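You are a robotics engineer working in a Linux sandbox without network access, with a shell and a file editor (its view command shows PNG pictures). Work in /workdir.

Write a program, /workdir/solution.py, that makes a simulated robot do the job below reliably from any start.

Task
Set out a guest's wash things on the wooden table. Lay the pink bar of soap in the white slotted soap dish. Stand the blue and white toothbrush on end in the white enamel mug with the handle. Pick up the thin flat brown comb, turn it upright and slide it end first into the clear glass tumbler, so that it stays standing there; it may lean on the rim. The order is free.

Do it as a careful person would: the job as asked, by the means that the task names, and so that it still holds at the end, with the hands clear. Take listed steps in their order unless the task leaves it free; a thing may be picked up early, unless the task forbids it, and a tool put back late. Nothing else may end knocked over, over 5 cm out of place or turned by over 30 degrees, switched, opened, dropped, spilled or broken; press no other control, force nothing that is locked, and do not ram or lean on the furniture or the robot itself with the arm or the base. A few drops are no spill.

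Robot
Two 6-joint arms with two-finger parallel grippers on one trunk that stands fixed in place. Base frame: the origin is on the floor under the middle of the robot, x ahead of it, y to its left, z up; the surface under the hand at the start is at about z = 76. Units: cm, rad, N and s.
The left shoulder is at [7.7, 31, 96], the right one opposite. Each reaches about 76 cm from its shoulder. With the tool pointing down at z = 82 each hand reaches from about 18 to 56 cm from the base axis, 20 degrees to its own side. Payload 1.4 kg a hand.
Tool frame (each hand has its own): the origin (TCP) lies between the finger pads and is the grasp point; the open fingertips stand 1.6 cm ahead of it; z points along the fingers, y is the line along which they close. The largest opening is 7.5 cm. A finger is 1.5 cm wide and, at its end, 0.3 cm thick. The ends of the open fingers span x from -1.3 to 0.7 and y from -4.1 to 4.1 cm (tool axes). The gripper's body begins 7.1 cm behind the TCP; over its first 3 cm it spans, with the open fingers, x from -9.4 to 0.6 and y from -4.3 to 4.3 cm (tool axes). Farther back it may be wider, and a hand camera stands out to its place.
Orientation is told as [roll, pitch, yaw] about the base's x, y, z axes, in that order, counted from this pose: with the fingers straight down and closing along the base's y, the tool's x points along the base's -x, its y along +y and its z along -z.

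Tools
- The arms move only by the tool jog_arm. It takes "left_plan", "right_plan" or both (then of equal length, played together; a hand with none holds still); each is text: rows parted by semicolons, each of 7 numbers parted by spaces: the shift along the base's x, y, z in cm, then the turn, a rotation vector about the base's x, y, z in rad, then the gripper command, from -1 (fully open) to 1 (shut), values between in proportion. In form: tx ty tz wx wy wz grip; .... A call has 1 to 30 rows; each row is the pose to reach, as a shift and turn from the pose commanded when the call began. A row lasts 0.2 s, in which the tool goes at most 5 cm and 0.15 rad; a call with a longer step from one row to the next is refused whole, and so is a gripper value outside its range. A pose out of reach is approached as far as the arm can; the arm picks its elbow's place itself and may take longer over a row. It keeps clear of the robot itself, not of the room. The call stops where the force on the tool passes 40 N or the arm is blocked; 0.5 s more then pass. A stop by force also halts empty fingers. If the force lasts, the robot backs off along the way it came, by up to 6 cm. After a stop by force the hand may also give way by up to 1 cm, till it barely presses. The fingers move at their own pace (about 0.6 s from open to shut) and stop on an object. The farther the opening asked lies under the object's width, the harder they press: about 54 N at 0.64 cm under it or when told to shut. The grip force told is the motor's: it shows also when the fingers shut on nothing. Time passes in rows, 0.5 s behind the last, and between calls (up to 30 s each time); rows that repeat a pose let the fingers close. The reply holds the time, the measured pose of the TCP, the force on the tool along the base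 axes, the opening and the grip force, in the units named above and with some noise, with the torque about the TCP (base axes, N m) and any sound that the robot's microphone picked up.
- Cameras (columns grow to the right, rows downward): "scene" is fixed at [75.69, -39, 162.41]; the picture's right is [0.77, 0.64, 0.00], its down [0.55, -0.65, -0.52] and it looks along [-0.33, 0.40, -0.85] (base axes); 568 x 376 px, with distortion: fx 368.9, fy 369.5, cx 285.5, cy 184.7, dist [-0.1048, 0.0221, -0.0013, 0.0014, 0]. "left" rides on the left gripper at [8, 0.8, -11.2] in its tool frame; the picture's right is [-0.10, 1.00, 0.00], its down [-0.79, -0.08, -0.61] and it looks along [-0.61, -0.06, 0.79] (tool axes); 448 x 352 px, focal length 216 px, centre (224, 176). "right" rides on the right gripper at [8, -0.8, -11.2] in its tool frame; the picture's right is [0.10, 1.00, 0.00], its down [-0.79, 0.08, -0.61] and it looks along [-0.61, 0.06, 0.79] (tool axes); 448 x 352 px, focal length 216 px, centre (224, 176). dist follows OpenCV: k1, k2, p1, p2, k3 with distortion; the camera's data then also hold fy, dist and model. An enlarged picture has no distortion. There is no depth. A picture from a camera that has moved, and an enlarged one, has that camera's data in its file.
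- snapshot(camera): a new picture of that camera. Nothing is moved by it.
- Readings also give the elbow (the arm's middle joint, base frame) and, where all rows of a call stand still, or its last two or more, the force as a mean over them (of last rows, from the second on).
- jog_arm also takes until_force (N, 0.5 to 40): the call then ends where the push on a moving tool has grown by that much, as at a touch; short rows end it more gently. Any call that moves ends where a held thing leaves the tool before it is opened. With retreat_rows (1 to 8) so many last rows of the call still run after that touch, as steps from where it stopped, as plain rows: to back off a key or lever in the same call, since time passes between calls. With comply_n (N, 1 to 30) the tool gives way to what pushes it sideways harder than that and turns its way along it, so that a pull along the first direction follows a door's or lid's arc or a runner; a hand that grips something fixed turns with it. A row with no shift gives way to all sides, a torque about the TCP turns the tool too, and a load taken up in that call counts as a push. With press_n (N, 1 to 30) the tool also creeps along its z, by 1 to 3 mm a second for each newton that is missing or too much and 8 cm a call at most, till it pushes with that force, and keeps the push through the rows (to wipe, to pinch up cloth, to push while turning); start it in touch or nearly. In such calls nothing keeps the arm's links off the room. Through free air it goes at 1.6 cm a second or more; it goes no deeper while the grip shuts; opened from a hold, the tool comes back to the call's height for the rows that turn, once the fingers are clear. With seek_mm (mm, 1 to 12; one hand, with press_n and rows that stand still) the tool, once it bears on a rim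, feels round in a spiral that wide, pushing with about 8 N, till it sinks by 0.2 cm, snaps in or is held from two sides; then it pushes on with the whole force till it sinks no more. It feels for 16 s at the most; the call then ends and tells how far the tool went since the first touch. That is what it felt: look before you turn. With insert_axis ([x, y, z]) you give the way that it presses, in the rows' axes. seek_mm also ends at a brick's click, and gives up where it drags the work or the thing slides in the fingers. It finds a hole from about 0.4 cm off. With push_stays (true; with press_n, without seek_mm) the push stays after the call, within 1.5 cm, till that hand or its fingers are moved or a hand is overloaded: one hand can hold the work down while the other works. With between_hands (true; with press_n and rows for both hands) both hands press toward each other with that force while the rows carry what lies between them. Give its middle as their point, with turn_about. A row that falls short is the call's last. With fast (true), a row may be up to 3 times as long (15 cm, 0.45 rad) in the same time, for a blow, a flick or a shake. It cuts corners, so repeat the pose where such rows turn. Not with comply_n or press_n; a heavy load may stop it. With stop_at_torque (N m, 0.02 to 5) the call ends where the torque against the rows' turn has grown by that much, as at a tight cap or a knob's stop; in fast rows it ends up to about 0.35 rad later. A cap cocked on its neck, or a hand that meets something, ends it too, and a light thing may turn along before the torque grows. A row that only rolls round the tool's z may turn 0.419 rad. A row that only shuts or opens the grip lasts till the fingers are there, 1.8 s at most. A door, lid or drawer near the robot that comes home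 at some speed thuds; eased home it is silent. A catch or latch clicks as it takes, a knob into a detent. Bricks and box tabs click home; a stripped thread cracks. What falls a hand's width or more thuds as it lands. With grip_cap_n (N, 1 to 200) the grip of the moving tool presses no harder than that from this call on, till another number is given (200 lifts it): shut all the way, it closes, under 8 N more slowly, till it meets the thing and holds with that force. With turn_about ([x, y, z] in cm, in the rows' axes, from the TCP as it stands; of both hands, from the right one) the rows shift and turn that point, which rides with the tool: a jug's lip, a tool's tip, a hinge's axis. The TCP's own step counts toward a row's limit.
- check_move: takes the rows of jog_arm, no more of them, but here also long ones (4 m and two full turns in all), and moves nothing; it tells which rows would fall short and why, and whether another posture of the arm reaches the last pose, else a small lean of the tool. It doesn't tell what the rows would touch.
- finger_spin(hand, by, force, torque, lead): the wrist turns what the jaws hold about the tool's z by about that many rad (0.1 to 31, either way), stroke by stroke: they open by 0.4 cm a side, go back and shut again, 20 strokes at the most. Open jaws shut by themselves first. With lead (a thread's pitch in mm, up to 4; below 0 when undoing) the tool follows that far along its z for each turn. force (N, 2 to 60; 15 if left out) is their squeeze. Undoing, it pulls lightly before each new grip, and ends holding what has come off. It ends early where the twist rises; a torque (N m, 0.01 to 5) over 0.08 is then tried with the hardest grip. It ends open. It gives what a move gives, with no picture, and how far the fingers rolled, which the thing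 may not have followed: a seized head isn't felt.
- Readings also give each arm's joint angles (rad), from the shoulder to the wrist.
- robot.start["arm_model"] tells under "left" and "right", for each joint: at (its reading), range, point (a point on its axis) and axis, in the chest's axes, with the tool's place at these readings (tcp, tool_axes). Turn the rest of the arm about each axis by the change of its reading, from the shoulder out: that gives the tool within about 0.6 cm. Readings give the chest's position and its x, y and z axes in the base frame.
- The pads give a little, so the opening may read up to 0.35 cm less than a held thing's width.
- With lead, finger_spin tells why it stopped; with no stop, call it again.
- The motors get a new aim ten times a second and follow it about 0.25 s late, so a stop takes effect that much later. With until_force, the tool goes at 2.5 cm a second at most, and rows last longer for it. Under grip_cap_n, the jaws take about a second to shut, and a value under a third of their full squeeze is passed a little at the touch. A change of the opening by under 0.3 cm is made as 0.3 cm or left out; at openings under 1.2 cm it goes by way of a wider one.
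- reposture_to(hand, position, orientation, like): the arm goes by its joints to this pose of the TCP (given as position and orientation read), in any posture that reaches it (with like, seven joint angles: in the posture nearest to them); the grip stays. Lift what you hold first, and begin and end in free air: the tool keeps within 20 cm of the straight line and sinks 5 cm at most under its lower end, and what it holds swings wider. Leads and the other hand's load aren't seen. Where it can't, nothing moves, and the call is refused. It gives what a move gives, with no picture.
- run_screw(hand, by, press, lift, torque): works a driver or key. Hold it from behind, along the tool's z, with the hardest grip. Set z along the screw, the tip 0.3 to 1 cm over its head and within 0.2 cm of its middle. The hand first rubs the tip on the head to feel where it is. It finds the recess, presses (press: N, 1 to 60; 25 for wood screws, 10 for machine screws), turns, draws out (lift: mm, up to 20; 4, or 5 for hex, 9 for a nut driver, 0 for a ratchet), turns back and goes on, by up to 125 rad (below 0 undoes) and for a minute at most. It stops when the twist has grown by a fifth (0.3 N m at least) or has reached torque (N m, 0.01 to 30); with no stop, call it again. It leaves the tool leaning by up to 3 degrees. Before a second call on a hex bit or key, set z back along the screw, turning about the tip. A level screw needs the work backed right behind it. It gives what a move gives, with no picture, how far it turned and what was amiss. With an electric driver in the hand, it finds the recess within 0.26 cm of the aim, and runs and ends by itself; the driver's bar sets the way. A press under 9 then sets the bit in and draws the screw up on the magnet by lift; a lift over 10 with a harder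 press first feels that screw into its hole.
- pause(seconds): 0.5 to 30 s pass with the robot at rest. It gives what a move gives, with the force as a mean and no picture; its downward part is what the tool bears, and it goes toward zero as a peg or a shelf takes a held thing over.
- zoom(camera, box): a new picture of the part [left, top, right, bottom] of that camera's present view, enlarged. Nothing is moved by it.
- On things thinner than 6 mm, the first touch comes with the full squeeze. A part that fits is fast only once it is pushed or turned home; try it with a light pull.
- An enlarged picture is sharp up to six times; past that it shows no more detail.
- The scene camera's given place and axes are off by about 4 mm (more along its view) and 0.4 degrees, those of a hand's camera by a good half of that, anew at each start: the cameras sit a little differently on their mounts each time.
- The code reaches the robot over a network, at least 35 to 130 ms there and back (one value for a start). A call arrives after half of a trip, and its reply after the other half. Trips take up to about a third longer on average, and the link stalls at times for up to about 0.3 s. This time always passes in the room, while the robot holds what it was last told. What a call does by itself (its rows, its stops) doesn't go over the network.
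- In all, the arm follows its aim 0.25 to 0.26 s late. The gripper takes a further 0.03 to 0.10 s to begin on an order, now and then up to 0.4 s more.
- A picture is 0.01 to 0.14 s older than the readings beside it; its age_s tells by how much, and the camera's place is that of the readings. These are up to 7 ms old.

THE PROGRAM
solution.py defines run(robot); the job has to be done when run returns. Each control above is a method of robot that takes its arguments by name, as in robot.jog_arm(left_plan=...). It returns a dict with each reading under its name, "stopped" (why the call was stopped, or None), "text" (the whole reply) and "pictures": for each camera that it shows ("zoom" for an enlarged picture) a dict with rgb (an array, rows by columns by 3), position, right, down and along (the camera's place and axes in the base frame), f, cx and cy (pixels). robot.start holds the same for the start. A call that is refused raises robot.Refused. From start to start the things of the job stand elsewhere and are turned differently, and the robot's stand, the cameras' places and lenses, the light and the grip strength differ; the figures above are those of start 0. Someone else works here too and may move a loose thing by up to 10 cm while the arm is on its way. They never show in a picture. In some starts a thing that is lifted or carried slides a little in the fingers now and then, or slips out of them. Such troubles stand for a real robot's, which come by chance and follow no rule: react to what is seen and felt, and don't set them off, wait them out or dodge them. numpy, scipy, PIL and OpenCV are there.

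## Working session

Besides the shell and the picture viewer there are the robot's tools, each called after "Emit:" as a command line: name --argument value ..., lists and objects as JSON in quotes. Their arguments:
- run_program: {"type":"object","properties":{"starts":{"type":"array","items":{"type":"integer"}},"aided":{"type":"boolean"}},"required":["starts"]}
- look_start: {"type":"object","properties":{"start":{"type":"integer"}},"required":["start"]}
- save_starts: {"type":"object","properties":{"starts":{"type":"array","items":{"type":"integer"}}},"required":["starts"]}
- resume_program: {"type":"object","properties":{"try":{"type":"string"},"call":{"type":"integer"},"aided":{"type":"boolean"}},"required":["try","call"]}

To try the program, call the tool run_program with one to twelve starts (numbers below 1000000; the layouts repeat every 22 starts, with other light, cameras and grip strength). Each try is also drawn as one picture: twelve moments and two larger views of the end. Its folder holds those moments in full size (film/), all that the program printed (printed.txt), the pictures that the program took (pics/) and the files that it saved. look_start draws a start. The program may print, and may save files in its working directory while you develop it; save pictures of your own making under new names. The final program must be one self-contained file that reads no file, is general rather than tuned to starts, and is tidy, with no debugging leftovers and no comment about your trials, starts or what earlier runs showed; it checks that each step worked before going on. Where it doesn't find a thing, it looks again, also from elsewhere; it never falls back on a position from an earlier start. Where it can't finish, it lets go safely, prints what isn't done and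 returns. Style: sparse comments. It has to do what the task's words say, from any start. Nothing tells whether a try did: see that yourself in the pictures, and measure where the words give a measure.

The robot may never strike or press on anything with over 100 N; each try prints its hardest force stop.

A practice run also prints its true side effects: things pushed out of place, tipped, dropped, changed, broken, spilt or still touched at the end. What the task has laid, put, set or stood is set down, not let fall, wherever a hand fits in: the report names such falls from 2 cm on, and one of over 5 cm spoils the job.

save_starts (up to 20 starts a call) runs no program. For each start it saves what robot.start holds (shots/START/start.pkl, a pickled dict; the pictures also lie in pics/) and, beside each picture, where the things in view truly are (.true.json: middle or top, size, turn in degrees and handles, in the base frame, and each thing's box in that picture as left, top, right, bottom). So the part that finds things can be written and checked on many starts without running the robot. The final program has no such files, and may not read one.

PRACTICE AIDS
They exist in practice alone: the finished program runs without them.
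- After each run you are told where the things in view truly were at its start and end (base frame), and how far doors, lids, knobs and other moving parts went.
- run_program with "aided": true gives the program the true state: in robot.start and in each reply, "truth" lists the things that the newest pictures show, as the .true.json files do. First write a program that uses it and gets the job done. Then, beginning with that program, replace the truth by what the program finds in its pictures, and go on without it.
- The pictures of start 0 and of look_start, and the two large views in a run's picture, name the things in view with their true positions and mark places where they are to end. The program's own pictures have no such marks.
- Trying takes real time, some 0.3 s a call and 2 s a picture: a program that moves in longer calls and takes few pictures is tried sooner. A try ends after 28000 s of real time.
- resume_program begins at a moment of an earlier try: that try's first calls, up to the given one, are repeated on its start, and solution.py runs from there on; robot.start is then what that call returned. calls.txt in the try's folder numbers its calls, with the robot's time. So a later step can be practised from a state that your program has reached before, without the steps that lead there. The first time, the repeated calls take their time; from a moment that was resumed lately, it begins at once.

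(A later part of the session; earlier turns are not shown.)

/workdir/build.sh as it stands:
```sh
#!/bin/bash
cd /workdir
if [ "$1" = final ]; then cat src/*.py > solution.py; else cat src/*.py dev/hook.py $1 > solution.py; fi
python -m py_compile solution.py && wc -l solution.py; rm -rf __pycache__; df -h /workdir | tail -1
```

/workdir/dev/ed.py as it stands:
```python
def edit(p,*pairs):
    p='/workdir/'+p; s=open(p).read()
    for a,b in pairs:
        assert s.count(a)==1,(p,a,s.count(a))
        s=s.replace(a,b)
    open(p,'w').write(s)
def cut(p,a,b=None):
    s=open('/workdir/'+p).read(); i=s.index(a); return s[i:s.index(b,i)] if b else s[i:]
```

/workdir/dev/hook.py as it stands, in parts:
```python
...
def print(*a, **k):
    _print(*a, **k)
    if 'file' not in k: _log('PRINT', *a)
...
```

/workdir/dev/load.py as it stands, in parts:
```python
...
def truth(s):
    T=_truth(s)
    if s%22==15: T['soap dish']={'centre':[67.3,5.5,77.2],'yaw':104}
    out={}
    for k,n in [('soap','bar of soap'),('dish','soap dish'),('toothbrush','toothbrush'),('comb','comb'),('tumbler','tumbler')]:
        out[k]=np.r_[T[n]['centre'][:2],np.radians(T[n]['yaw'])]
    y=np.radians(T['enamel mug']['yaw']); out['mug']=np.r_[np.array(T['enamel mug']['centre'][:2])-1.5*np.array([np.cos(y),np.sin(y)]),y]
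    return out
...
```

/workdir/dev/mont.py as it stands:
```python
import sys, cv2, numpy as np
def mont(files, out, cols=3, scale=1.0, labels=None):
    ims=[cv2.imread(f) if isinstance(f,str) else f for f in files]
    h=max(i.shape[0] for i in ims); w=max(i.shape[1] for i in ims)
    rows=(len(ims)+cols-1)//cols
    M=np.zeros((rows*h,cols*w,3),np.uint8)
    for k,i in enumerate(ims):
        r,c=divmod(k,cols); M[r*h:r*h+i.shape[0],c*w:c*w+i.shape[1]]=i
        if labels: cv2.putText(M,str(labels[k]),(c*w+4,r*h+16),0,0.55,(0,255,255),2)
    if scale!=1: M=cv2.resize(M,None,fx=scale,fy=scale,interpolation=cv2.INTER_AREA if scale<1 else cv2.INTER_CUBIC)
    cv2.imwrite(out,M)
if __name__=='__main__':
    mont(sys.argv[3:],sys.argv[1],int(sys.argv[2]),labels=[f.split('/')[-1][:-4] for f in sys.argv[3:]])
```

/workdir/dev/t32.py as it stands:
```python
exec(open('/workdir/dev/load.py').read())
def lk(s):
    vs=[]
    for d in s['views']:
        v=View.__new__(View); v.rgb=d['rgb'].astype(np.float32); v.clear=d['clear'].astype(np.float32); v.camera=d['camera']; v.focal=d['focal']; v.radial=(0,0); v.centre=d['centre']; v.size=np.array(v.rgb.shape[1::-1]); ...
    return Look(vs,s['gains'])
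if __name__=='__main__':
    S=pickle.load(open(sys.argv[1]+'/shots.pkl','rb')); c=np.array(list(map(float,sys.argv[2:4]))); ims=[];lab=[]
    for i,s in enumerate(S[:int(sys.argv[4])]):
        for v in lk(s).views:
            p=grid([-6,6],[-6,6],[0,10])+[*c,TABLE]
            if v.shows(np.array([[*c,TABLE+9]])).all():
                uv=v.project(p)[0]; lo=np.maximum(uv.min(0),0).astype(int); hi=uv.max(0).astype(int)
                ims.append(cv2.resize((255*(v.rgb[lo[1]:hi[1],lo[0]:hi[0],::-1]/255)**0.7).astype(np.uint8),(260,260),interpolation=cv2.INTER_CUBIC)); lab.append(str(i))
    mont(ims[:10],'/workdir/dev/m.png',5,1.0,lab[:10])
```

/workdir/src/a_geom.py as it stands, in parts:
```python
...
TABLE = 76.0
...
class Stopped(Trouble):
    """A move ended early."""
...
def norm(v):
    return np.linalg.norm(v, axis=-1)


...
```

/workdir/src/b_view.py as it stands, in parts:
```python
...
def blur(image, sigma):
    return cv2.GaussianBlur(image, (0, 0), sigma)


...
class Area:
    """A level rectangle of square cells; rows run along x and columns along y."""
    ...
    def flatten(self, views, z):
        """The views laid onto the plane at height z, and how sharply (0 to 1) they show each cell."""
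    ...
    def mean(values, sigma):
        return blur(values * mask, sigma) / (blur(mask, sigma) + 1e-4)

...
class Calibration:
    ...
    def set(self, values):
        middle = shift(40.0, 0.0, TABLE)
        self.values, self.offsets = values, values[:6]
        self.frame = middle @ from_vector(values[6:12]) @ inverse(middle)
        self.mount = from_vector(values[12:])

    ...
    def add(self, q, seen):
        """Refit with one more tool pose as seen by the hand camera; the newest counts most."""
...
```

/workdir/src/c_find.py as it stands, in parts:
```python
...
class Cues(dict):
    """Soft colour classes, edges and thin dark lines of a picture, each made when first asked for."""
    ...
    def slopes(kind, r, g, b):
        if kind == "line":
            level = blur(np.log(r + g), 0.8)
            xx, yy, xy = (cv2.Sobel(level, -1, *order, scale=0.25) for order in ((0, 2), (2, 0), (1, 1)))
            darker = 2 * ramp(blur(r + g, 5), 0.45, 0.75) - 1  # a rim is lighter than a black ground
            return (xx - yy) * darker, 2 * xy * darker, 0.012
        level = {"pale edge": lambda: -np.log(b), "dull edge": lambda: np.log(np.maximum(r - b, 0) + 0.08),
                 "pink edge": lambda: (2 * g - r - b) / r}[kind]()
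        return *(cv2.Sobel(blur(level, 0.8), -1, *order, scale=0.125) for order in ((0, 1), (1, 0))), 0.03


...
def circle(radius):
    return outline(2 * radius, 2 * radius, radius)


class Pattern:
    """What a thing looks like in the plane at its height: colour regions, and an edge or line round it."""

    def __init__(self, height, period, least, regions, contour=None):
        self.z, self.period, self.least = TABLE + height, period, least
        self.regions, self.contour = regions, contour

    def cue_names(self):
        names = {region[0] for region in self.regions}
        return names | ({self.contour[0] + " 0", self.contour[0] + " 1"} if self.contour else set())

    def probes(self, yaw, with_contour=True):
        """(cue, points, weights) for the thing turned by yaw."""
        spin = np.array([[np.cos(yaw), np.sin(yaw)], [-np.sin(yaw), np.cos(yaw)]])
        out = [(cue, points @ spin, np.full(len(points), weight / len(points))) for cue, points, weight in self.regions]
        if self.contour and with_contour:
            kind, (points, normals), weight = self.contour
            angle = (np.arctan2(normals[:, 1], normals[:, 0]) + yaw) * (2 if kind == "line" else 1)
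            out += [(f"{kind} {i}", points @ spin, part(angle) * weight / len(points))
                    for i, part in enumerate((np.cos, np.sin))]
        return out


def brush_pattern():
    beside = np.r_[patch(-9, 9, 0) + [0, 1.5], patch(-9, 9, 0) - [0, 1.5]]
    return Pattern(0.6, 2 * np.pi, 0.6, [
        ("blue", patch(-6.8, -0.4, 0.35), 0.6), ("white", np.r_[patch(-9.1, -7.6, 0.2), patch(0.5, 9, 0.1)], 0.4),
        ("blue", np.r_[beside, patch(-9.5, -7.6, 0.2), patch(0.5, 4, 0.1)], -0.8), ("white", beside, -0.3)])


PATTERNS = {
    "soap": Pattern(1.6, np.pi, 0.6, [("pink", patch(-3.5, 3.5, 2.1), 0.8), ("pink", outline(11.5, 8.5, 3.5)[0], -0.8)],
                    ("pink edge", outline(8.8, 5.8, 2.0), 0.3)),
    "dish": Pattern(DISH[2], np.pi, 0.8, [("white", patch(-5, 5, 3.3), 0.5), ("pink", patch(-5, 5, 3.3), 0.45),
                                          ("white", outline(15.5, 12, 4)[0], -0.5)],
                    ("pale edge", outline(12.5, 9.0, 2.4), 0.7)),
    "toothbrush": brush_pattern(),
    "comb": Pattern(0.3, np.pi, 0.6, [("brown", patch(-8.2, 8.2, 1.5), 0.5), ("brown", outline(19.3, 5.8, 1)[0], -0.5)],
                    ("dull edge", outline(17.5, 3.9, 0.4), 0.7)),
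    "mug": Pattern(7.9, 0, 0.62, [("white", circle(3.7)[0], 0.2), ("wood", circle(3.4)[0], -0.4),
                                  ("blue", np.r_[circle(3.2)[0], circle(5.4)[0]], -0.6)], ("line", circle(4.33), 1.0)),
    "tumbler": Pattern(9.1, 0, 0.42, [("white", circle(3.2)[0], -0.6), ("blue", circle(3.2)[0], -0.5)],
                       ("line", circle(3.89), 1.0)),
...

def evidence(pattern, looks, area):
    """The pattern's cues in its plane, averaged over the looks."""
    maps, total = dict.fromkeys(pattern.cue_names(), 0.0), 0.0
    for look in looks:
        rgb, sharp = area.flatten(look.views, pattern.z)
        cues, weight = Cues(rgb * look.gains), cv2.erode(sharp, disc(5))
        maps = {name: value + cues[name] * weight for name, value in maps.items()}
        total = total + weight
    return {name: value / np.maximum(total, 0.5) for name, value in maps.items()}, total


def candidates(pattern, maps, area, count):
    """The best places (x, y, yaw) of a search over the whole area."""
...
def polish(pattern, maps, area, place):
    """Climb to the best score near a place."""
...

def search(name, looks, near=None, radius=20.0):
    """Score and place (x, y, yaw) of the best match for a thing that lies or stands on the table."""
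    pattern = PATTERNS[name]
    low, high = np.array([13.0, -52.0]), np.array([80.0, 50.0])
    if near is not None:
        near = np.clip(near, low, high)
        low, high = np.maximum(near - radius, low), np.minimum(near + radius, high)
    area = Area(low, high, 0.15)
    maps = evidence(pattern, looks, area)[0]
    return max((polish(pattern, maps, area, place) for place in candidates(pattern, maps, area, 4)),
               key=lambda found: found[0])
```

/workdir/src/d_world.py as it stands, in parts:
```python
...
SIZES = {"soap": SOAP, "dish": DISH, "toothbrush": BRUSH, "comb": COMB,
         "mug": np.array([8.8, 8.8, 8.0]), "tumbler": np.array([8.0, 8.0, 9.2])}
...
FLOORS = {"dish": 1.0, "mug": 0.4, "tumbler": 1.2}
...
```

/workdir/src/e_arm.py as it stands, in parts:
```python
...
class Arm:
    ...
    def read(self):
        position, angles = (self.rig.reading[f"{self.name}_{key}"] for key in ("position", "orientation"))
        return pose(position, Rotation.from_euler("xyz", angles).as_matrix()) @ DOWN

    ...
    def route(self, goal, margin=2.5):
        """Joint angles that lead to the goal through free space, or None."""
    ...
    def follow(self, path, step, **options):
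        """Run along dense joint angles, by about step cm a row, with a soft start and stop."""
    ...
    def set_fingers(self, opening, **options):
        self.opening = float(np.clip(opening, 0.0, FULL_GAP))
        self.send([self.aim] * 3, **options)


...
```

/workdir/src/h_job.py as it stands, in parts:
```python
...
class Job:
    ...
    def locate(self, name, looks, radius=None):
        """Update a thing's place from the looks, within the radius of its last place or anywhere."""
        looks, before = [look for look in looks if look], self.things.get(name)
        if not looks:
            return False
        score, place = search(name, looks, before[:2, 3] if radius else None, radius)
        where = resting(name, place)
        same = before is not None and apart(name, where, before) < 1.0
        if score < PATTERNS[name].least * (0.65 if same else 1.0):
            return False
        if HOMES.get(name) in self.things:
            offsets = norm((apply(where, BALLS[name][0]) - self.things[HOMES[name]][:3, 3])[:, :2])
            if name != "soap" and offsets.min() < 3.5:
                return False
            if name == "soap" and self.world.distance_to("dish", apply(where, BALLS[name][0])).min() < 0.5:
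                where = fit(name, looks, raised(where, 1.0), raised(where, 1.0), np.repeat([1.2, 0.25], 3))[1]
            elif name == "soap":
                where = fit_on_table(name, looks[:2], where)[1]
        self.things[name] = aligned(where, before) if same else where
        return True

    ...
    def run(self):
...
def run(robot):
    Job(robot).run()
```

View /workdir/dev/m.png

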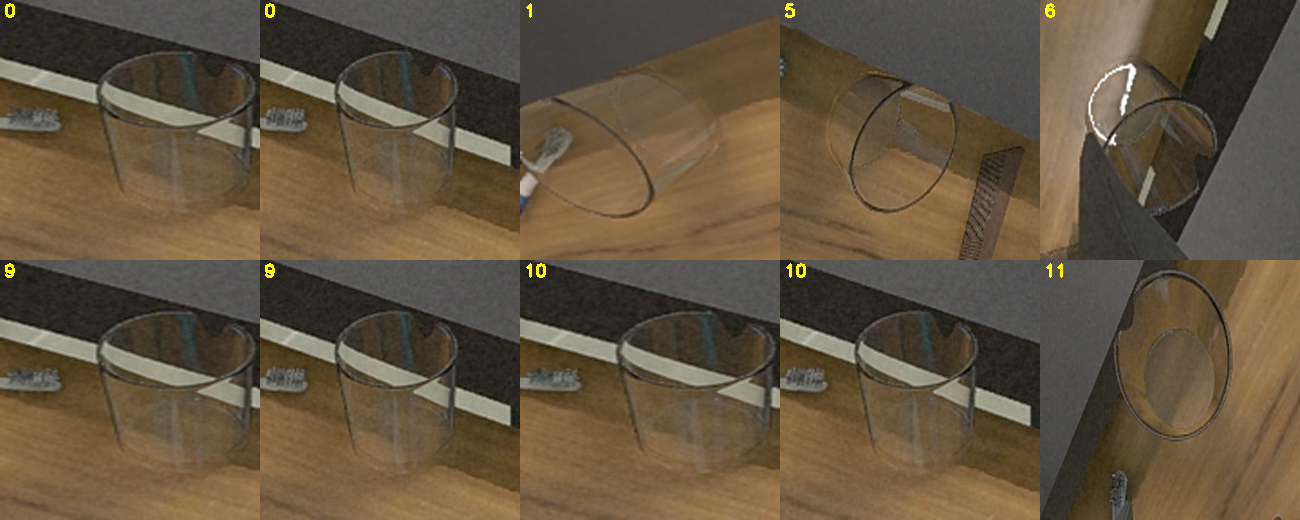

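```bash
cd /workdir && cat > dev/t33.py <<'EOF'
__name__='x'; exec(open('/workdir/dev/t32.py').read())
from multiprocessing import Pool
_sl=Cues.slopes
def slopes(kind,r,g,b):
    if kind.startswith('ring'):
        _,s1,s2,fl=kind.split('_'); s1,s2,fl=float(s1),float(s2),float(fl)
        level=np.log(r+g); level=blur(level,s1) if s1 else level
        x,y=(cv2.Sobel(level,-1,*o,scale=0.125) for o in ((0,1),(1,0)))
        return blur(x*x-y*y,s2),blur(2*x*y,s2),blur(x*x+y*y,s2)*0.3+fl
    return _sl(kind,r,g,b)
Cues.slopes=staticmethod(slopes)
class P2(Pattern):
    def __init__(s,*a,extra=()): super().__init__(*a); s.extra=extra
    def cue_names(s): return super().cue_names()|{k+' %d'%i for k,_,_ in s.extra for i in (0,1)}
    def probes(s,yaw,w=True):
        out=super().probes(yaw,w)
        for k,(p,n),wt in s.extra:
            a=2*np.arctan2(n[:,1],n[:,0]); out+=[(f'{k} {i}',p,f(a)*wt/len(p)) for i,f in enumerate((np.cos,np.sin))]
        return out
T=PATTERNS['tumbler']
def mkp(wl,*extra): return P2(9.1,0,0.42,T.regions,('line',circle(3.89),wl),extra=[(k,circle(r),w) for k,r,w in extra])
V=eval(sys.argv[1])
def scores(p,looks,c):
    area=Area(np.array([13.,-52]),np.array([80.,50]),0.15); maps=evidence(p,looks,area)[0]
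    F=[polish(p,maps,area,x) for x in candidates(p,maps,area,5)]
    t=polish(p,maps,area,np.r_[c,0]); F.append(t)
    good=max((f for f in F if norm(f[1][:2]-c)<1.8),key=lambda f:f[0],default=t)
    return good[0],max(f[0] for f in F if norm(f[1][:2]-c)>2.5),*good[1][:2]
def one(run):
    S=pickle.load(open(run+'/shots.pkl','rb')); tr=[s['truth'].get('tumbler') for s in S[:9]]; tr=[t for t in tr if t]
    if not tr: return None
    c=np.array(tr[0][0][:2]); L=[lk(s) for s in S[:9]]
    return run,c,[[scores(p,l,c) for l in (L[:1],L)] for p in V]
runs=[r[:-10] for r in sorted(glob.glob('/workdir/runs/0*/shots.pkl')) if r[14:17] in ('015','016','018','021')]
with Pool(2) as p: R=[r for r in p.map(one,runs,1) if r]
A=np.array([r[2] for r in R]); pickle.dump(R,open('/workdir/dev/t33.pkl','wb')); print(len(R))
for k in range(len(V)):
    for j,n in enumerate(('scene','all')):
        a=A[:,k,j]; print(k,n,'true',np.sort(a[:,0])[:6],'med %.2f'%np.median(a[:,0]),'false',np.sort(a[:,1])[-4:],'gap',np.sort(a[:,0]-a[:,1])[:3],'d %.2f'%norm(a[:,2:]-A[:,0,1,2:]).mean())
EOF
time OMP_NUM_THREADS=1 OPENBLAS_NUM_THREADS=1 python3 dev/t33.py "[T,mkp(0,('ring_0_1.2_0.0002',3.89,1.3)),mkp(0.5,('ring_0_1.2_0.0002',3.89,0.7)),mkp(0,('ring_0_1.2_0.00006',3.89,1.3))]"
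```

```text
Traceback (most recent call last):
  File "/workdir/dev/t33.py", line 35, in <module>
    with Pool(2) as p: R=[r for r in p.map(one,runs,1) if r]
                                     ~~~~~^^^^^^^^^^^^
_pickle.PicklingError: Can't pickle <function one at 0x7fc745643ba0>: import of module 'x' failed

real	0m0.510s
user	0m0.438s
sys	0m0.070s
```

```bash
cd /workdir && sed -i "1s/.*/exec(open('\/workdir\/dev\/t32.py').read().split('if __name__')[0])/" dev/t33.py && time OMP_NUM_THREADS=1 OPENBLAS_NUM_THREADS=1 python3 dev/t33.py "[T,mkp(0,('ring_0_1.2_0.0002',3.89,1.3)),mkp(0.5,('ring_0_1.2_0.0002',3.89,0.7)),mkp(0,('ring_0_1.2_0.00006',3.89,1.3))]" 2>&1 | tail -12
```

```text
37
0 scene true [0.13 0.26 0.27 0.31 0.32 0.4 ] med 0.80 false [0.34 0.35 0.38 0.47] gap [-0.15 -0.03 -0.03] d 0.09
0 all true [0.05 0.3  0.39 0.48 0.5  0.52] med 0.72 false [0.26 0.27 0.28 0.29] gap [-0.21  0.1   0.14] d 0.00
1 scene true [0.48 0.56 0.57 0.68 0.75 0.8 ] med 0.94 false [0.74 0.76 0.76 0.76] gap [-0.17 -0.16 -0.15] d 0.23
1 all true [0.69 0.75 0.76 0.77 0.8  0.8 ] med 0.88 false [0.36 0.37 0.43 0.5 ] gap [0.33 0.43 0.44] d 0.16
2 scene true [0.4  0.43 0.44 0.52 0.66 0.66] med 0.89 false [0.5  0.52 0.52 0.57] gap [-0.1  -0.02 -0.01] d 0.12
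2 all true [0.61 0.62 0.65 0.67 0.68 0.71] med 0.84 false [0.27 0.27 0.29 0.34] gap [0.37 0.38 0.42] d 0.07
3 scene true [0.53 0.57 0.58 0.68 0.76 0.82] med 0.95 false [0.76 0.78 0.8  0.8 ] gap [-0.17 -0.17 -0.16] d 0.23
3 all true [0.71 0.76 0.78 0.78 0.8  0.81] med 0.90 false [0.39 0.4  0.45 0.51] gap [0.31 0.42 0.42] d 0.17
real	0m44.237s
user	1m19.434s
sys	0m2.964s
```

```bash
cd /workdir && python3 - <<'EOF'
import re
s=open('dev/t33.py').read()
s=s.replace("return good[0],max(f[0] for f in F if norm(f[1][:2]-c)>2.5),*good[1][:2]","bad=max((f for f in F if norm(f[1][:2]-c)>2.5),key=lambda f:f[0])\n    return good[0],bad[0],*good[1][:2],*bad[1][:2]")
s=s.replace("norm(a[:,2:]-A[:,0,1,2:]).mean())","norm(a[:,2:4]-A[:,0,1,2:4]).mean())")
s=s.replace("return run,c,[[","return run,(c,S[9]['things']),[[")
s+='''
k=len(V)-1
for i in list(np.argsort(-A[:,k,0,1])[:8])+list(np.argsort(A[:,k,0,0])[:6]):
    th=R[i][1][1]; n=min(th,key=lambda n:norm(th[n][:2,3]-A[i,k,0,4:]))
    print(R[i][0][14:],R[i][1][0],A[i,k,0],n,'%.1f'%norm(th[n][:2,3]-A[i,k,0,4:]))
'''
open('dev/t33.py','w').write(s)
EOF
time OMP_NUM_THREADS=1 OPENBLAS_NUM_THREADS=1 python3 dev/t33.py "[T,mkp(0.25,('ring_0_1.2_0.0002',3.89,1.0))]" 2>&1 | tail -20
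```

```text
37
0 scene true [0.13 0.26 0.27 0.31 0.32 0.4 ] med 0.80 false [0.34 0.35 0.38 0.47] gap [-0.15 -0.03 -0.03] d 0.09
0 all true [0.05 0.3  0.39 0.48 0.5  0.52] med 0.72 false [0.26 0.27 0.28 0.29] gap [-0.21  0.1   0.14] d 0.00
1 scene true [0.41 0.48 0.49 0.6  0.74 0.75] med 0.91 false [0.6  0.61 0.62 0.62] gap [-0.17 -0.08 -0.07] d 0.12
1 all true [0.67 0.71 0.71 0.72 0.73 0.73] med 0.86 false [0.3  0.3  0.3  0.41] gap [0.38 0.42 0.45] d 0.08
016_start6 [52.5 -7.9] [ 0.97  0.62 52.51 -7.26 58.19 21.76] soap 9.4
018_start6 [52.5 -7.9] [ 0.97  0.62 52.51 -7.26 58.2  21.76] soap 9.4
021_start132 [35.6 -2.4] [  0.93   0.61  36.75  -2.86  60.94 -29.74] mug 2.8
015_start1 [ 32.2 -15.5] [  0.96   0.6   32.8  -15.25  37.26  21.41] soap 3.7
015_start10 [44.3  4.4] [  0.97   0.59  44.2    4.26  59.5  -29.8 ] mug 2.6
018_start103 [39.7 -4.9] [ 0.41  0.58 39.74 -4.46 52.14 27.14] soap 7.6
021_start147 [39.7 -4.9] [ 0.75  0.57 39.6  -3.84 49.81 24.5 ] soap 3.9
018_start14 [25.4 -9.2] [ 0.48  0.57 24.69 -9.51 54.15 24.2 ] soap 4.2
018_start103 [39.7 -4.9] [ 0.41  0.58 39.74 -4.46 52.14 27.14] soap 7.6
018_start14 [25.4 -9.2] [ 0.48  0.57 24.69 -9.51 54.15 24.2 ] soap 4.2
016_start14 [25.4 -9.2] [ 0.49  0.57 24.69 -9.51 54.15 24.2 ] soap 4.2
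021_start143 [19.9 -7.3] [ 0.6   0.47 20.65 -6.3  45.5  28.  ] soap 3.6
021_start139 [37.6  0.3] [ 0.74  0.49 38.    1.76 44.69 34.4 ] soap 6.9
018_start121 [19.9 -7.3] [ 0.75  0.51 19.61 -7.24 43.8  23.86] soap 3.9
real	0m21.530s
user	0m40.187s
sys	0m1.547s
```

```bash
cd /workdir && cat > dev/t34.py <<'EOF'
exec(open('/workdir/dev/t32.py').read().split('if __name__')[0])
ims=[];lab=[]
for r,c in (('018_start103',(39.7,-4.5)),('018_start14',(24.7,-9.5)),('021_start139',(38,1.7)),('021_start132',(60.9,-29.7)),('015_start10',(59.5,-29.8))):
    S=pickle.load(open('runs/'+r+'/shots.pkl','rb')); L=lk(S[0]); A=Area(np.array(c)-[9,9],np.array(c)+[17,9],0.075)
    rgb,sh=A.flatten(L.views,TABLE+9.1); ims.append(rgb[...,::-1].astype(np.uint8)); lab.append(r[9:]+' %.2f'%sh[120,120])
mont(ims,'/workdir/dev/m.png',5,1.0,lab)
EOF
python3 dev/t34.py
```

```text
(no output)
```

View /workdir/dev/m.png

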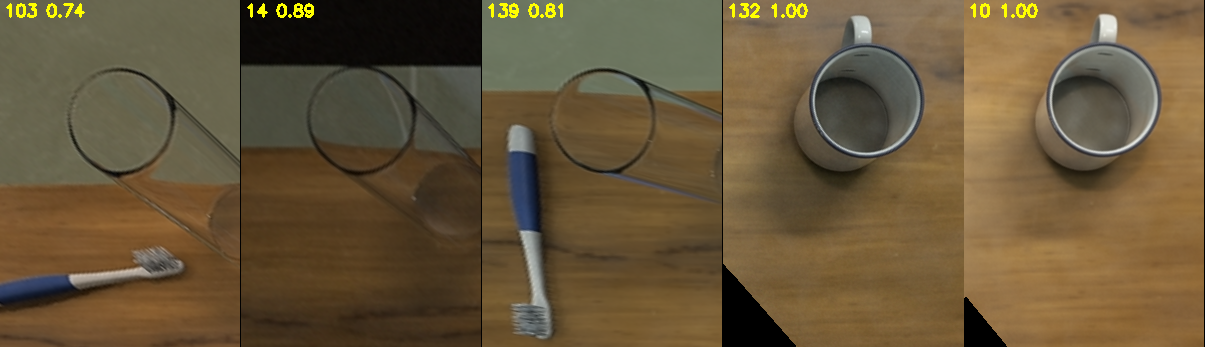

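```bash
cd /workdir && python3 - <<'EOF'
s=open('dev/t33.py').read()
s=s.replace("V=eval(","""IN=np.r_[circle(3.2)[0],circle(1.8)[0]]; OUT=circle(5.3)[0]
def mk2(wl,wr,w,wo,p,b): return P2(9.1,0,0.42,[('white',IN,-w),('white',OUT,w),('wood',IN,wo),('wood',OUT,-wo),('pink',IN,-p),('blue',circle(3.6)[0],-b)],('line',circle(3.89),wl),extra=[('ring_0_1.2_0.0002',circle(3.89),wr)])
V=eval(""")
s=s.replace("[:8])+list(np.argsort(A[:,k,0,0])[:6])","[:4])+list(np.argsort(A[:,k,0,0])[:3])")
open('dev/t33.py','w').write(s)
EOF
time OMP_NUM_THREADS=1 OPENBLAS_NUM_THREADS=1 python3 dev/t33.py "[T,mk2(0.25,1,0.5,0,0.6,0.5),mk2(0.25,1,0,0.4,0.6,0.5),mk2(0.4,0.8,0.3,0.25,0.6,0.5),mk2(0.25,1,0.3,0.25,0.6,0.5)]" 2>&1 | tail -20
```

```text
37
0 scene true [0.13 0.26 0.27 0.31 0.32 0.4 ] med 0.80 false [0.34 0.35 0.38 0.47] gap [-0.15 -0.03 -0.03] d 0.09
0 all true [0.05 0.3  0.39 0.48 0.5  0.52] med 0.72 false [0.26 0.27 0.28 0.29] gap [-0.21  0.1   0.14] d 0.00
1 scene true [0.69 0.71 0.73 0.75 0.8  0.81] med 0.96 false [0.68 0.69 0.7  0.7 ] gap [0.1  0.12 0.17] d 0.12
1 all true [0.74 0.78 0.78 0.78 0.78 0.79] med 0.88 false [0.46 0.49 0.52 0.55] gap [0.26 0.26 0.3 ] d 0.08
2 scene true [0.75 0.8  0.8  0.8  0.8  0.81] med 0.95 false [0.59 0.59 0.59 0.63] gap [0.2  0.24 0.25] d 0.13
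2 all true [0.75 0.78 0.78 0.8  0.81 0.82] med 0.88 false [0.47 0.48 0.5  0.52] gap [0.34 0.36 0.36] d 0.08
3 scene true [0.67 0.67 0.68 0.72 0.73 0.75] med 0.93 false [0.48 0.48 0.5  0.56] gap [0.24 0.26 0.27] d 0.13
3 all true [0.65 0.74 0.74 0.76 0.76 0.77] med 0.85 false [0.39 0.39 0.39 0.42] gap [0.29 0.35 0.38] d 0.08
4 scene true [0.71 0.73 0.73 0.79 0.8  0.81] med 0.95 false [0.57 0.57 0.58 0.6 ] gap [0.23 0.23 0.29] d 0.12
4 all true [0.74 0.79 0.79 0.8  0.8  0.8 ] med 0.87 false [0.43 0.44 0.44 0.45] gap [0.36 0.37 0.37] d 0.08
015_start1 [ 32.2 -15.5] [  0.97   0.6   32.81 -15.24  58.99   2.34] dish 7.9
015_start7 [37.6  0.3] [  0.91   0.58  37.64   0.26  60.55 -14.09] mug 0.1
021_start148 [ 23.2 -12.1] [  0.81   0.57  22.74 -12.41  52.41 -19.6 ] mug 1.0
018_start121 [19.9 -7.3] [  0.8    0.57  19.64  -7.21  40.5  -12.45] mug 1.0
018_start14 [25.4 -9.2] [ 0.71  0.42 24.69 -9.51 30.25 13.59] comb 2.9
016_start14 [25.4 -9.2] [ 0.73  0.42 24.69 -9.51 30.25 13.59] comb 2.9
021_start143 [19.9 -7.3] [  0.73   0.44  20.61  -6.3   52.9  -48.76] mug 38.7
real	1m5.106s
user	2m3.829s
sys	0m2.799s
```

```bash
cd /workdir && cat > dev/e1.py <<'EOF'
exec(open('/workdir/dev/ed.py').read())
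edit('src/c_find.py',
('''        level = {"pale edge"''','''        if kind == "streak":
            x, y = (cv2.Sobel(np.log(r + g), -1, *order, scale=0.125) for order in ((0, 1), (1, 0)))
            return blur(x * x - y * y, 1.2), blur(2 * x * y, 1.2), 0.3 * blur(x * x + y * y, 1.2) + 2e-4
        level = {"pale edge"'''),
(cut('src/c_find.py','    """What a thing looks like in the plane','def brush_pattern'),
'''    """What a thing looks like in the plane at its height: colour regions, and edges or lines round it."""

    def __init__(self, height, period, least, regions, *contours):
        self.z, self.period, self.least = TABLE + height, period, least
        self.regions, self.contours = regions, contours

    def probes(self, yaw, with_contours=True):
        """(cue, points, weights) for the thing turned by yaw."""
        spin = np.array([[np.cos(yaw), np.sin(yaw)], [-np.sin(yaw), np.cos(yaw)]])
        out = [(cue, points @ spin, np.full(len(points), weight / len(points))) for cue, points, weight in self.regions]
        for kind, (points, normals), weight in self.contours * with_contours:
            angle = (np.arctan2(normals[:, 1], normals[:, 0]) + yaw) * (1 if kind.endswith("edge") else 2)
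            out += [(f"{kind} {i}", points @ spin, part(angle) * weight / len(points))
                    for i, part in enumerate((np.cos, np.sin))]
        return out


def glass_pattern():
    """A rim through which the ground looks as it does beside it."""
    inside, beside = np.r_[circle(3.2)[0], circle(1.8)[0]], circle(5.3)[0]
    return Pattern(9.1, 0, 0.56, [("white", inside, -0.3), ("white", beside, 0.3), ("wood", inside, 0.3),
                                  ("wood", beside, -0.3), ("pink", inside, -0.6), ("blue", circle(3.6)[0], -0.5)],
                   ("line", circle(3.89), 0.35), ("streak", circle(3.89), 0.9))


'''),
(cut('src/c_find.py','    "tumbler": Pattern(9.1','}\n\n\ndef evidence'),'    "tumbler": glass_pattern(),\n'),
('dict.fromkeys(pattern.cue_names(), 0.0), 0.0','{probe[0]: 0.0 for probe in pattern.probes(0.0)}, 0.0'),
('for name, value in maps.items()}, total\n','for name, value in maps.items()}\n'),
('def search(name, looks, near=None, radius=20.0):','def search(name, looks, near=None, radius=20.0, taken=()):'),
(cut('src/c_find.py','    maps = evidence(pattern, looks, area)[0]'),'''    maps = evidence(pattern, looks, area)
    found = [polish(pattern, maps, area, place) for place in candidates(pattern, maps, area, 4)]
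    return max(((score * all(norm(place[:2] - spot) > 5 for spot in taken), place) for score, place in found),
               key=lambda match: match[0])
'''))
edit('src/h_job.py',
('''        score, place = search(name, looks, before[:2, 3] if radius else None, radius)
''','''        taken = [self.things[home][:2, 3] for home in FLOORS if name in FLOORS and home != name and home in self.things]
        score, place = search(name, looks, before[:2, 3] if radius else None, radius, taken)
'''))
EOF
python3 dev/e1.py && cat > dev/t35.py <<'EOF'
exec(open('/workdir/dev/t32.py').read().split('if __name__')[0])
from multiprocessing import Pool
def scores(name,looks,c,others):
    p=PATTERNS[name]; area=Area(np.array([13.,-52]),np.array([80.,50]),0.15); maps=evidence(p,looks,area)
    F=[polish(p,maps,area,x) for x in candidates(p,maps,area,5)]
    good=max((f[0] for f in F if norm(f[1][:2]-c)<2),default=0)
    bad=max((f[0] for f in F if norm(f[1][:2]-c)>7 and all(norm(f[1][:2]-o)>5 for o in others)),default=0)
    return good,bad
def one(run):
    S=pickle.load(open(run+'/shots.pkl','rb')); T=truth(int(run.split('start')[1])%22); L=[lk(s) for s in S[:9]]
    return [[scores(n,l,T[n][:2],[T[o][:2] for o in FLOORS if n in FLOORS and o!=n]) for l in (L[:1],L)] for n in SIZES]
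runs=[r[:-10] for r in sorted(glob.glob('/workdir/runs/0*/shots.pkl')) if r[14:17] in sys.argv[1:]]
with Pool(2) as p: A=np.array(p.map(one,runs,1))
for k,n in enumerate(SIZES):
    for j,w in enumerate(('scene','all')):
        a=A[:,k,j]; print(n,w,PATTERNS[n].least,'true',np.sort(a[:,0])[:5],runs[np.argmin(a[:,0])][14:],'med %.2f'%np.median(a[:,0]),'false',np.sort(a[:,1])[-3:],runs[np.argmax(a[:,1])][14:])
EOF
time OMP_NUM_THREADS=1 OPENBLAS_NUM_THREADS=1 python3 dev/t35.py 015 016 018 021 2>&1 | tail -14
```

```text
soap scene 0.6 true [0.9  0.9  0.94 0.95 0.96] 016_start6 med 1.00 false [0. 0. 0.] 015_start1
soap all 0.6 true [0.9  0.9  0.95 0.96 0.96] 018_start6 med 0.98 false [0.   0.   0.62] 021_start145
dish scene 0.8 true [1.1  1.12 1.12 1.13 1.13] 015_start7 med 1.14 false [0.57 0.57 0.63] 016_start14
dish all 0.8 true [1.11 1.12 1.12 1.12 1.12] 015_start7 med 1.13 false [0. 0. 0.] 015_start1
toothbrush scene 0.6 true [0.85 0.92 0.93 0.96 0.96] 021_start145 med 1.00 false [0.78 0.79 0.79] 021_start152
toothbrush all 0.6 true [0.   0.92 0.94 0.94 0.95] 021_start151 med 0.98 false [0.76 0.76 0.79] 021_start152
comb scene 0.6 true [0.73 0.82 0.89 0.89 0.91] 021_start139 med 1.04 false [0.61 0.62 0.65] 021_start151
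comb all 0.6 true [0.74 0.77 0.88 0.9  0.91] 021_start139 med 1.00 false [0.59 0.62 0.64] 021_start151
mug scene 0.62 true [1.   1.01 1.02 1.03 1.03] 015_start7 med 1.08 false [0.6  0.65 0.69] 016_start12
mug all 0.62 true [0.83 0.9  0.92 0.92 0.93] 021_start139 med 1.01 false [0.29 0.33 0.35] 021_start148
tumbler scene 0.56 true [0.   0.7  0.71 0.71 0.77] 021_start151 med 0.95 false [0.52 0.52 0.6 ] 015_start1
tumbler all 0.56 true [0.   0.7  0.78 0.78 0.79] 021_start151 med 0.89 false [0.44 0.44 0.48] 018_start121
real	1m41.089s
user	3m12.694s
sys	0m2.856s
```

```bash
cd /workdir && python3 -c "
exec(open('/workdir/dev/load.py').read())
print({k:v[:2] for k,v in truth(19).items()})"; grep -E "^search" runs/021_start151/log.txt | cut -c1-60 | head -22; sed -n 1,200p runs/021_start143/log.txt | grep -n "held thing" | cut -c1-20; grep -A48 "held thing left" runs/021_start143/log.txt | head -75 | grep -vE "^settle|^register|^hand|^scene" | cut -c1-170
```

```text
{'soap': array([57.3, 23.2]), 'dish': array([ 51.2, -11.6]), 'toothbrush': array([ 39.4, -30.5]), 'comb': array([34.8, 18.1]), 'tumbler': array([ 28.8, -13.4]), 'mug': array([ 64.65, -15.3 ])}
search comb 1.08 [35.99 19.1  61.31] (0.3s)
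search tumbler 0.76 [ 30.1  -11.71   0.  ] (0.1s)
search soap 1.00 [58.2  24.05 31.68] (0.4s)
search dish 1.13 [ 52.   -10.1   90.08] (0.7s)
search toothbrush 0.95 [ 40.35 -28.7  225.15] (0.7s)
search comb 1.04 [35.95 19.   60.98] (0.5s)
search mug 0.90 [ 65.29 -13.79   0.  ] (0.4s)
search tumbler 0.46 [ 30.1  -11.84   0.  ] (0.4s)
search dish 1.15 [ 52.1  -10.05  89.22] (0.3s)
search soap 1.03 [58.1  23.95 32.99] (0.2s)
search dish 0.94 [52.14 -9.94 90.08] (0.3s)
search dish 0.71 [ 65.64 -17.44  97.53] (0.3s)
search dish 0.95 [ 52.   -10.08  88.94] (0.3s)
search mug 1.05 [ 65.4  -13.78   0.  ] (0.0s)
search toothbrush 0.99 [ 40.16 -28.94 225.8 ] (0.2s)
search mug 1.06 [ 65.39 -13.79   0.  ] (0.0s)
search toothbrush 0.99 [ 38.35 -24.15 221.71] (0.3s)
search mug 0.99 [ 65.38 -13.78   0.  ] (0.0s)
search mug 0.71 [ 65.34 -13.82   0.  ] (0.0s)
search mug 0.82 [ 65.48 -13.81   0.  ] (0.0s)
search tumbler 0.78 [ 30.1  -11.79   0.  ] (0.0s)
search comb 1.08 [36.   19.1  61.31] (0.2s)
188:  #112 t211.1 l 
189:PRINT Trouble: t
  #112 t211.1 l n12  d=[ -2.29 -13.4   -2.13] tool=[49.05 13.79 82.64] F=[ 3. -1. -1.] gap 3.31 gf 0 stopped in row 12 (left hand): the held thing left the tool; the comm
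PRINT Trouble: the left arm was stopped: stopped in row 12 (left hand): the held thing left the tool; the commanded pose is now the measured one.
  #113 t211.8 l n1  d=[0. 0. 0.] tool=[49.04 13.76 82.62] F=[-5.  2. -0.] gap 1.33 gf 0  
  #114 t213.2 l n3  d=[0. 0. 0.] tool=[49.06 13.82 82.63] F=[-1.  0.  0.] gap 2.51 gf 0  
  #115 t214.9 l n6  d=[-0.73  0.08  5.89] tool=[48.12 14.09 87.53] F=[-0.  1. -2.] gap 2.51 gf 0  
  #116 t215.7 r n1  d=[0. 0. 0.] tool=[  9.31 -53.45  99.72] F=[-1.  0. -0.] gap 7.50 gf 0  
  #117 t220.2 l n19  d=[-38.92  40.55  11.97] tool=[  7.6   57.22 100.52] F=[2. 3. 3.] gap 7.47 gf 0  
search dish 1.08 [49.45 13.26 -0.16] (0.3s)
search soap 1.00 [ 47.97  13.6  166.05] (0.1s)
fit soap 0.72 (0.1s)
plan ==== soap NONE (0.0s)
plan ==== soap NONE (0.0s)
plan ==== soap 6.5 left flip1 lean 24 along 2.4 -> dish [49.45 13.26 78.5 ] dn 24 (0.8s)
  #120 t226.6 l n19  d=[ 37.31 -39.72 -13.73] tool=[46.52 14.91 87.38] F=[-4.  3.  0.] gap 7.47 gf 0  
  #121 t227.6 l n2  d=[ 0.18 -0.17 -0.31] tool=[46.97 14.65 87.27] F=[-2.  2. -1.] gap 7.47 gf 0  
fit_on_table soap 0.63 d=[0.8 0.2 0.2] at [48.1 14.1 79.4] tilt 10 | true ([48.2, 13.1, 78.5], 10) (0.1s)
  #123 t229.6 l n4  d=[-0.99  0.12 -2.63] tool=[45.99 14.69 84.74] F=[0. 1. 2.] gap 7.47 gf 0  
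  #124 t230.6 l n2  d=[-0.14  0.04 -0.56] tool=[45.85 14.76 84.1 ] F=[-2.  1.  1.] gap 7.47 gf 0  
fit_on_table soap 0.57 d=[ 0.2 -0.  -2.2] at [47.9 14.2 79.3] tilt 10 | true ([48.2, 13.1, 78.5], 10) (0.1s)
  #126 t233.5 l n6 {'until_force': 18} d=[-0.06  0.1  -3.55] tool=[45.96 14.82 80.81] F=[0. 0. 2.] gap 7.47 gf 0  
  #127 t234.5 l n2  d=[-0.31  0.09 -0.69] tool=[45.5  14.93 79.79] F=[-2.  0. -0.] gap 7.47 gf 0  
  #128 t235.4 l n2  d=[ 0.15 -0.03  0.3 ] tool=[45.44 14.95 79.83] F=[-2.  1. -2.] gap 7.47 gf 0  
  #129 t238.2 l n3 {'grip_cap_n': 30} d=[0. 0. 0.] tool=[45.92 14.76 80.73] F=[ 0. -2. -1.] gap 1.22 gf 0 stopped in row 1 (left hand): the held thing left the tool; the 
PRINT Trouble: the fingers missed the soap.
  #130 t238.9 l n1  d=[0. 0. 0.] tool=[45.89 14.73 80.72] F=[-2.  1.  0.] gap 0.08 gf 0  
  #131 t240.3 l n3  d=[0. 0. 0.] tool=[45.87 14.68 80.74] F=[-1.  1.  0.] gap 2.47 gf 0  
  #132 t242.1 l n6  d=[-0.93  0.56  5.84] tool=[44.68 15.22 85.73] F=[-2. -0. -3.] gap 2.47 gf 0  
  #133 t242.8 r n1  d=[0. 0. 0.] tool=[  9.32 -53.46  99.72] F=[1. 0. 0.] gap 7.50 gf 0  
  #134 t247.1 l n18  d=[-35.64  39.23  14.35] tool=[  7.98  57.51 100.68] F=[-0.  2.  1.] gap 7.47 gf 0  
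search dish 1.10 [49.45 13.36  0.  ] (0.3s)
search soap 1.01 [49.61 13.92  1.6 ] (0.1s)
fit soap 0.69 (0.1s)
search dish 1.10 [49.5  13.36  0.  ] (0.3s)
fit_in_home soap 0.74 n1 seated True at [50.2 14.2 78.7] tilt 10 | true ([49.7, 13.4, 78.4], 11) (0.1s)
search mug 1.03 [ 40.59 -12.05   0.  ] (0.1s)
search toothbrush 0.99 [ 22.95 -23.8  108.3 ] (0.3s)
plan ==== toothbrush 2.7 right flip1 lean -16 along 1.8 -> None [ 28.  -23.   76.6] dn 16 (3.5s)
  #140 t255.9 r n13  d=[ 12.88  31.39 -15.06] tool=[ 22.78 -22.01  84.79] F=[ 2. -3.  0.] gap 4.01 gf 0  
  #141 t256.8 r n2  d=[-0.41 -0.06 -0.1 ] tool=[ 22.31 -22.03  84.61] F=[ 2. -0.  1.] gap 4.01 gf 0  
fit_on_table toothbrush 0.81 d=[-0.   0.3  2.9] at [ 22.7 -23.9  76.6] tilt 0 | true ([21.9, -25.1, 76.8], 0) (0.2s)
  #143 t259.3 r n5  d=[-0.23 -0.06 -4.79] tool=[ 22.42 -22.09  80.05] F=[-0.  0.  2.] gap 4.01 gf 0  
  #144 t260.2 r n2  d=[-0.43 -0.16 -0.16] tool=[ 22.14 -22.15  79.87] F=[ 0. -0.  2.] gap 4.01 gf 0  
fit_on_table toothbrush 0.79 d=[-0.1  0.   0.1] at [ 22.7 -24.1  76.6] tilt 0 | true ([21.9, -25.1, 76.8], 0) (0.2s)
  #146 t262.5 r n4  d=[ 0.47  0.06 -1.54] tool=[ 22.33 -22.17  78.33] F=[-0.  0.  1.] gap 4.01 gf 0  
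  #147 t263.5 r n2  d=[-0.32 -0.18 -0.15] tool=[ 22.02 -22.31  78.15] F=[0. 1. 1.] gap 4.01 gf 0  
  #148 t264.6 r n3  d=[ 0.  0. -1.] tool=[ 22.04 -22.32  77.15] F=[-0.  1.  2.] gap 4.01 gf 0  
  #149 t265.8 r n3  d=[ 0.   0.  -0.5] tool=[ 22.13 -22.32  77.1 ] F=[-0. -1.  9.] gap 4.01 gf 0  
  #150 t268.2 r n3 {'grip_cap_n': 45} d=[0. 0. 0.] tool=[ 21.89 -22.37  77.1 ] F=[ 0. -4.  8.] gap 0.93 gf 39  
  #151 t270.4 r n8  d=[0.4  0.17 8.08] tool=[ 21.87 -22.17  84.45] F=[ 1. -1. -3.] gap 0.93 gf 40  
  #152 t277.9 r n30  d=[ 6.79 -2.52 -0.16] tool=[ 29.11 -24.4   84.69] F=[ 2.  0. -1.] gap 0.93 gf 40  
```

```bash
cd /workdir && cat > dev/e1.py <<'EOF'
exec(open('/workdir/dev/ed.py').read())
edit('src/c_find.py',('Pattern(9.1, 0, 0.56,','Pattern(9.1, 0, 0.6,'),('Pattern(7.9, 0, 0.62,','Pattern(7.9, 0, 0.72,'),('Pattern(0.3, np.pi, 0.6,','Pattern(0.3, np.pi, 0.66,'))
EOF
python3 dev/e1.py; cat > dev/drop.py <<'EOF'

_dropped = set()
_travel = Arm.travel
def _mytravel(self, goal):
    if self.load and self.load[0] not in _dropped:
        _dropped.add(self.load[0])
        path = self.route(goal)
        if path is not None:
            share = np.random.default_rng(int(abs(goal[0]) * 1e4)).uniform(0.45, 1.0)
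            self.follow(path[:max(int(len(path) * share), 1)], 2.8)
            self.set_fingers(self.gap + 2.0); self.set_fingers(0.0)
            raise Stopped('TEST DROP %s at %.2f %s' % (self.load[0], share, (self.tool @ self.load[1])[:3, 3]))
    _travel(self, goal)
Arm.travel = _mytravel
EOF
./build.sh dev/drop.py
```

```text
1778 solution.py
/dev/vda        252G  5.3G   76G   7% /
```

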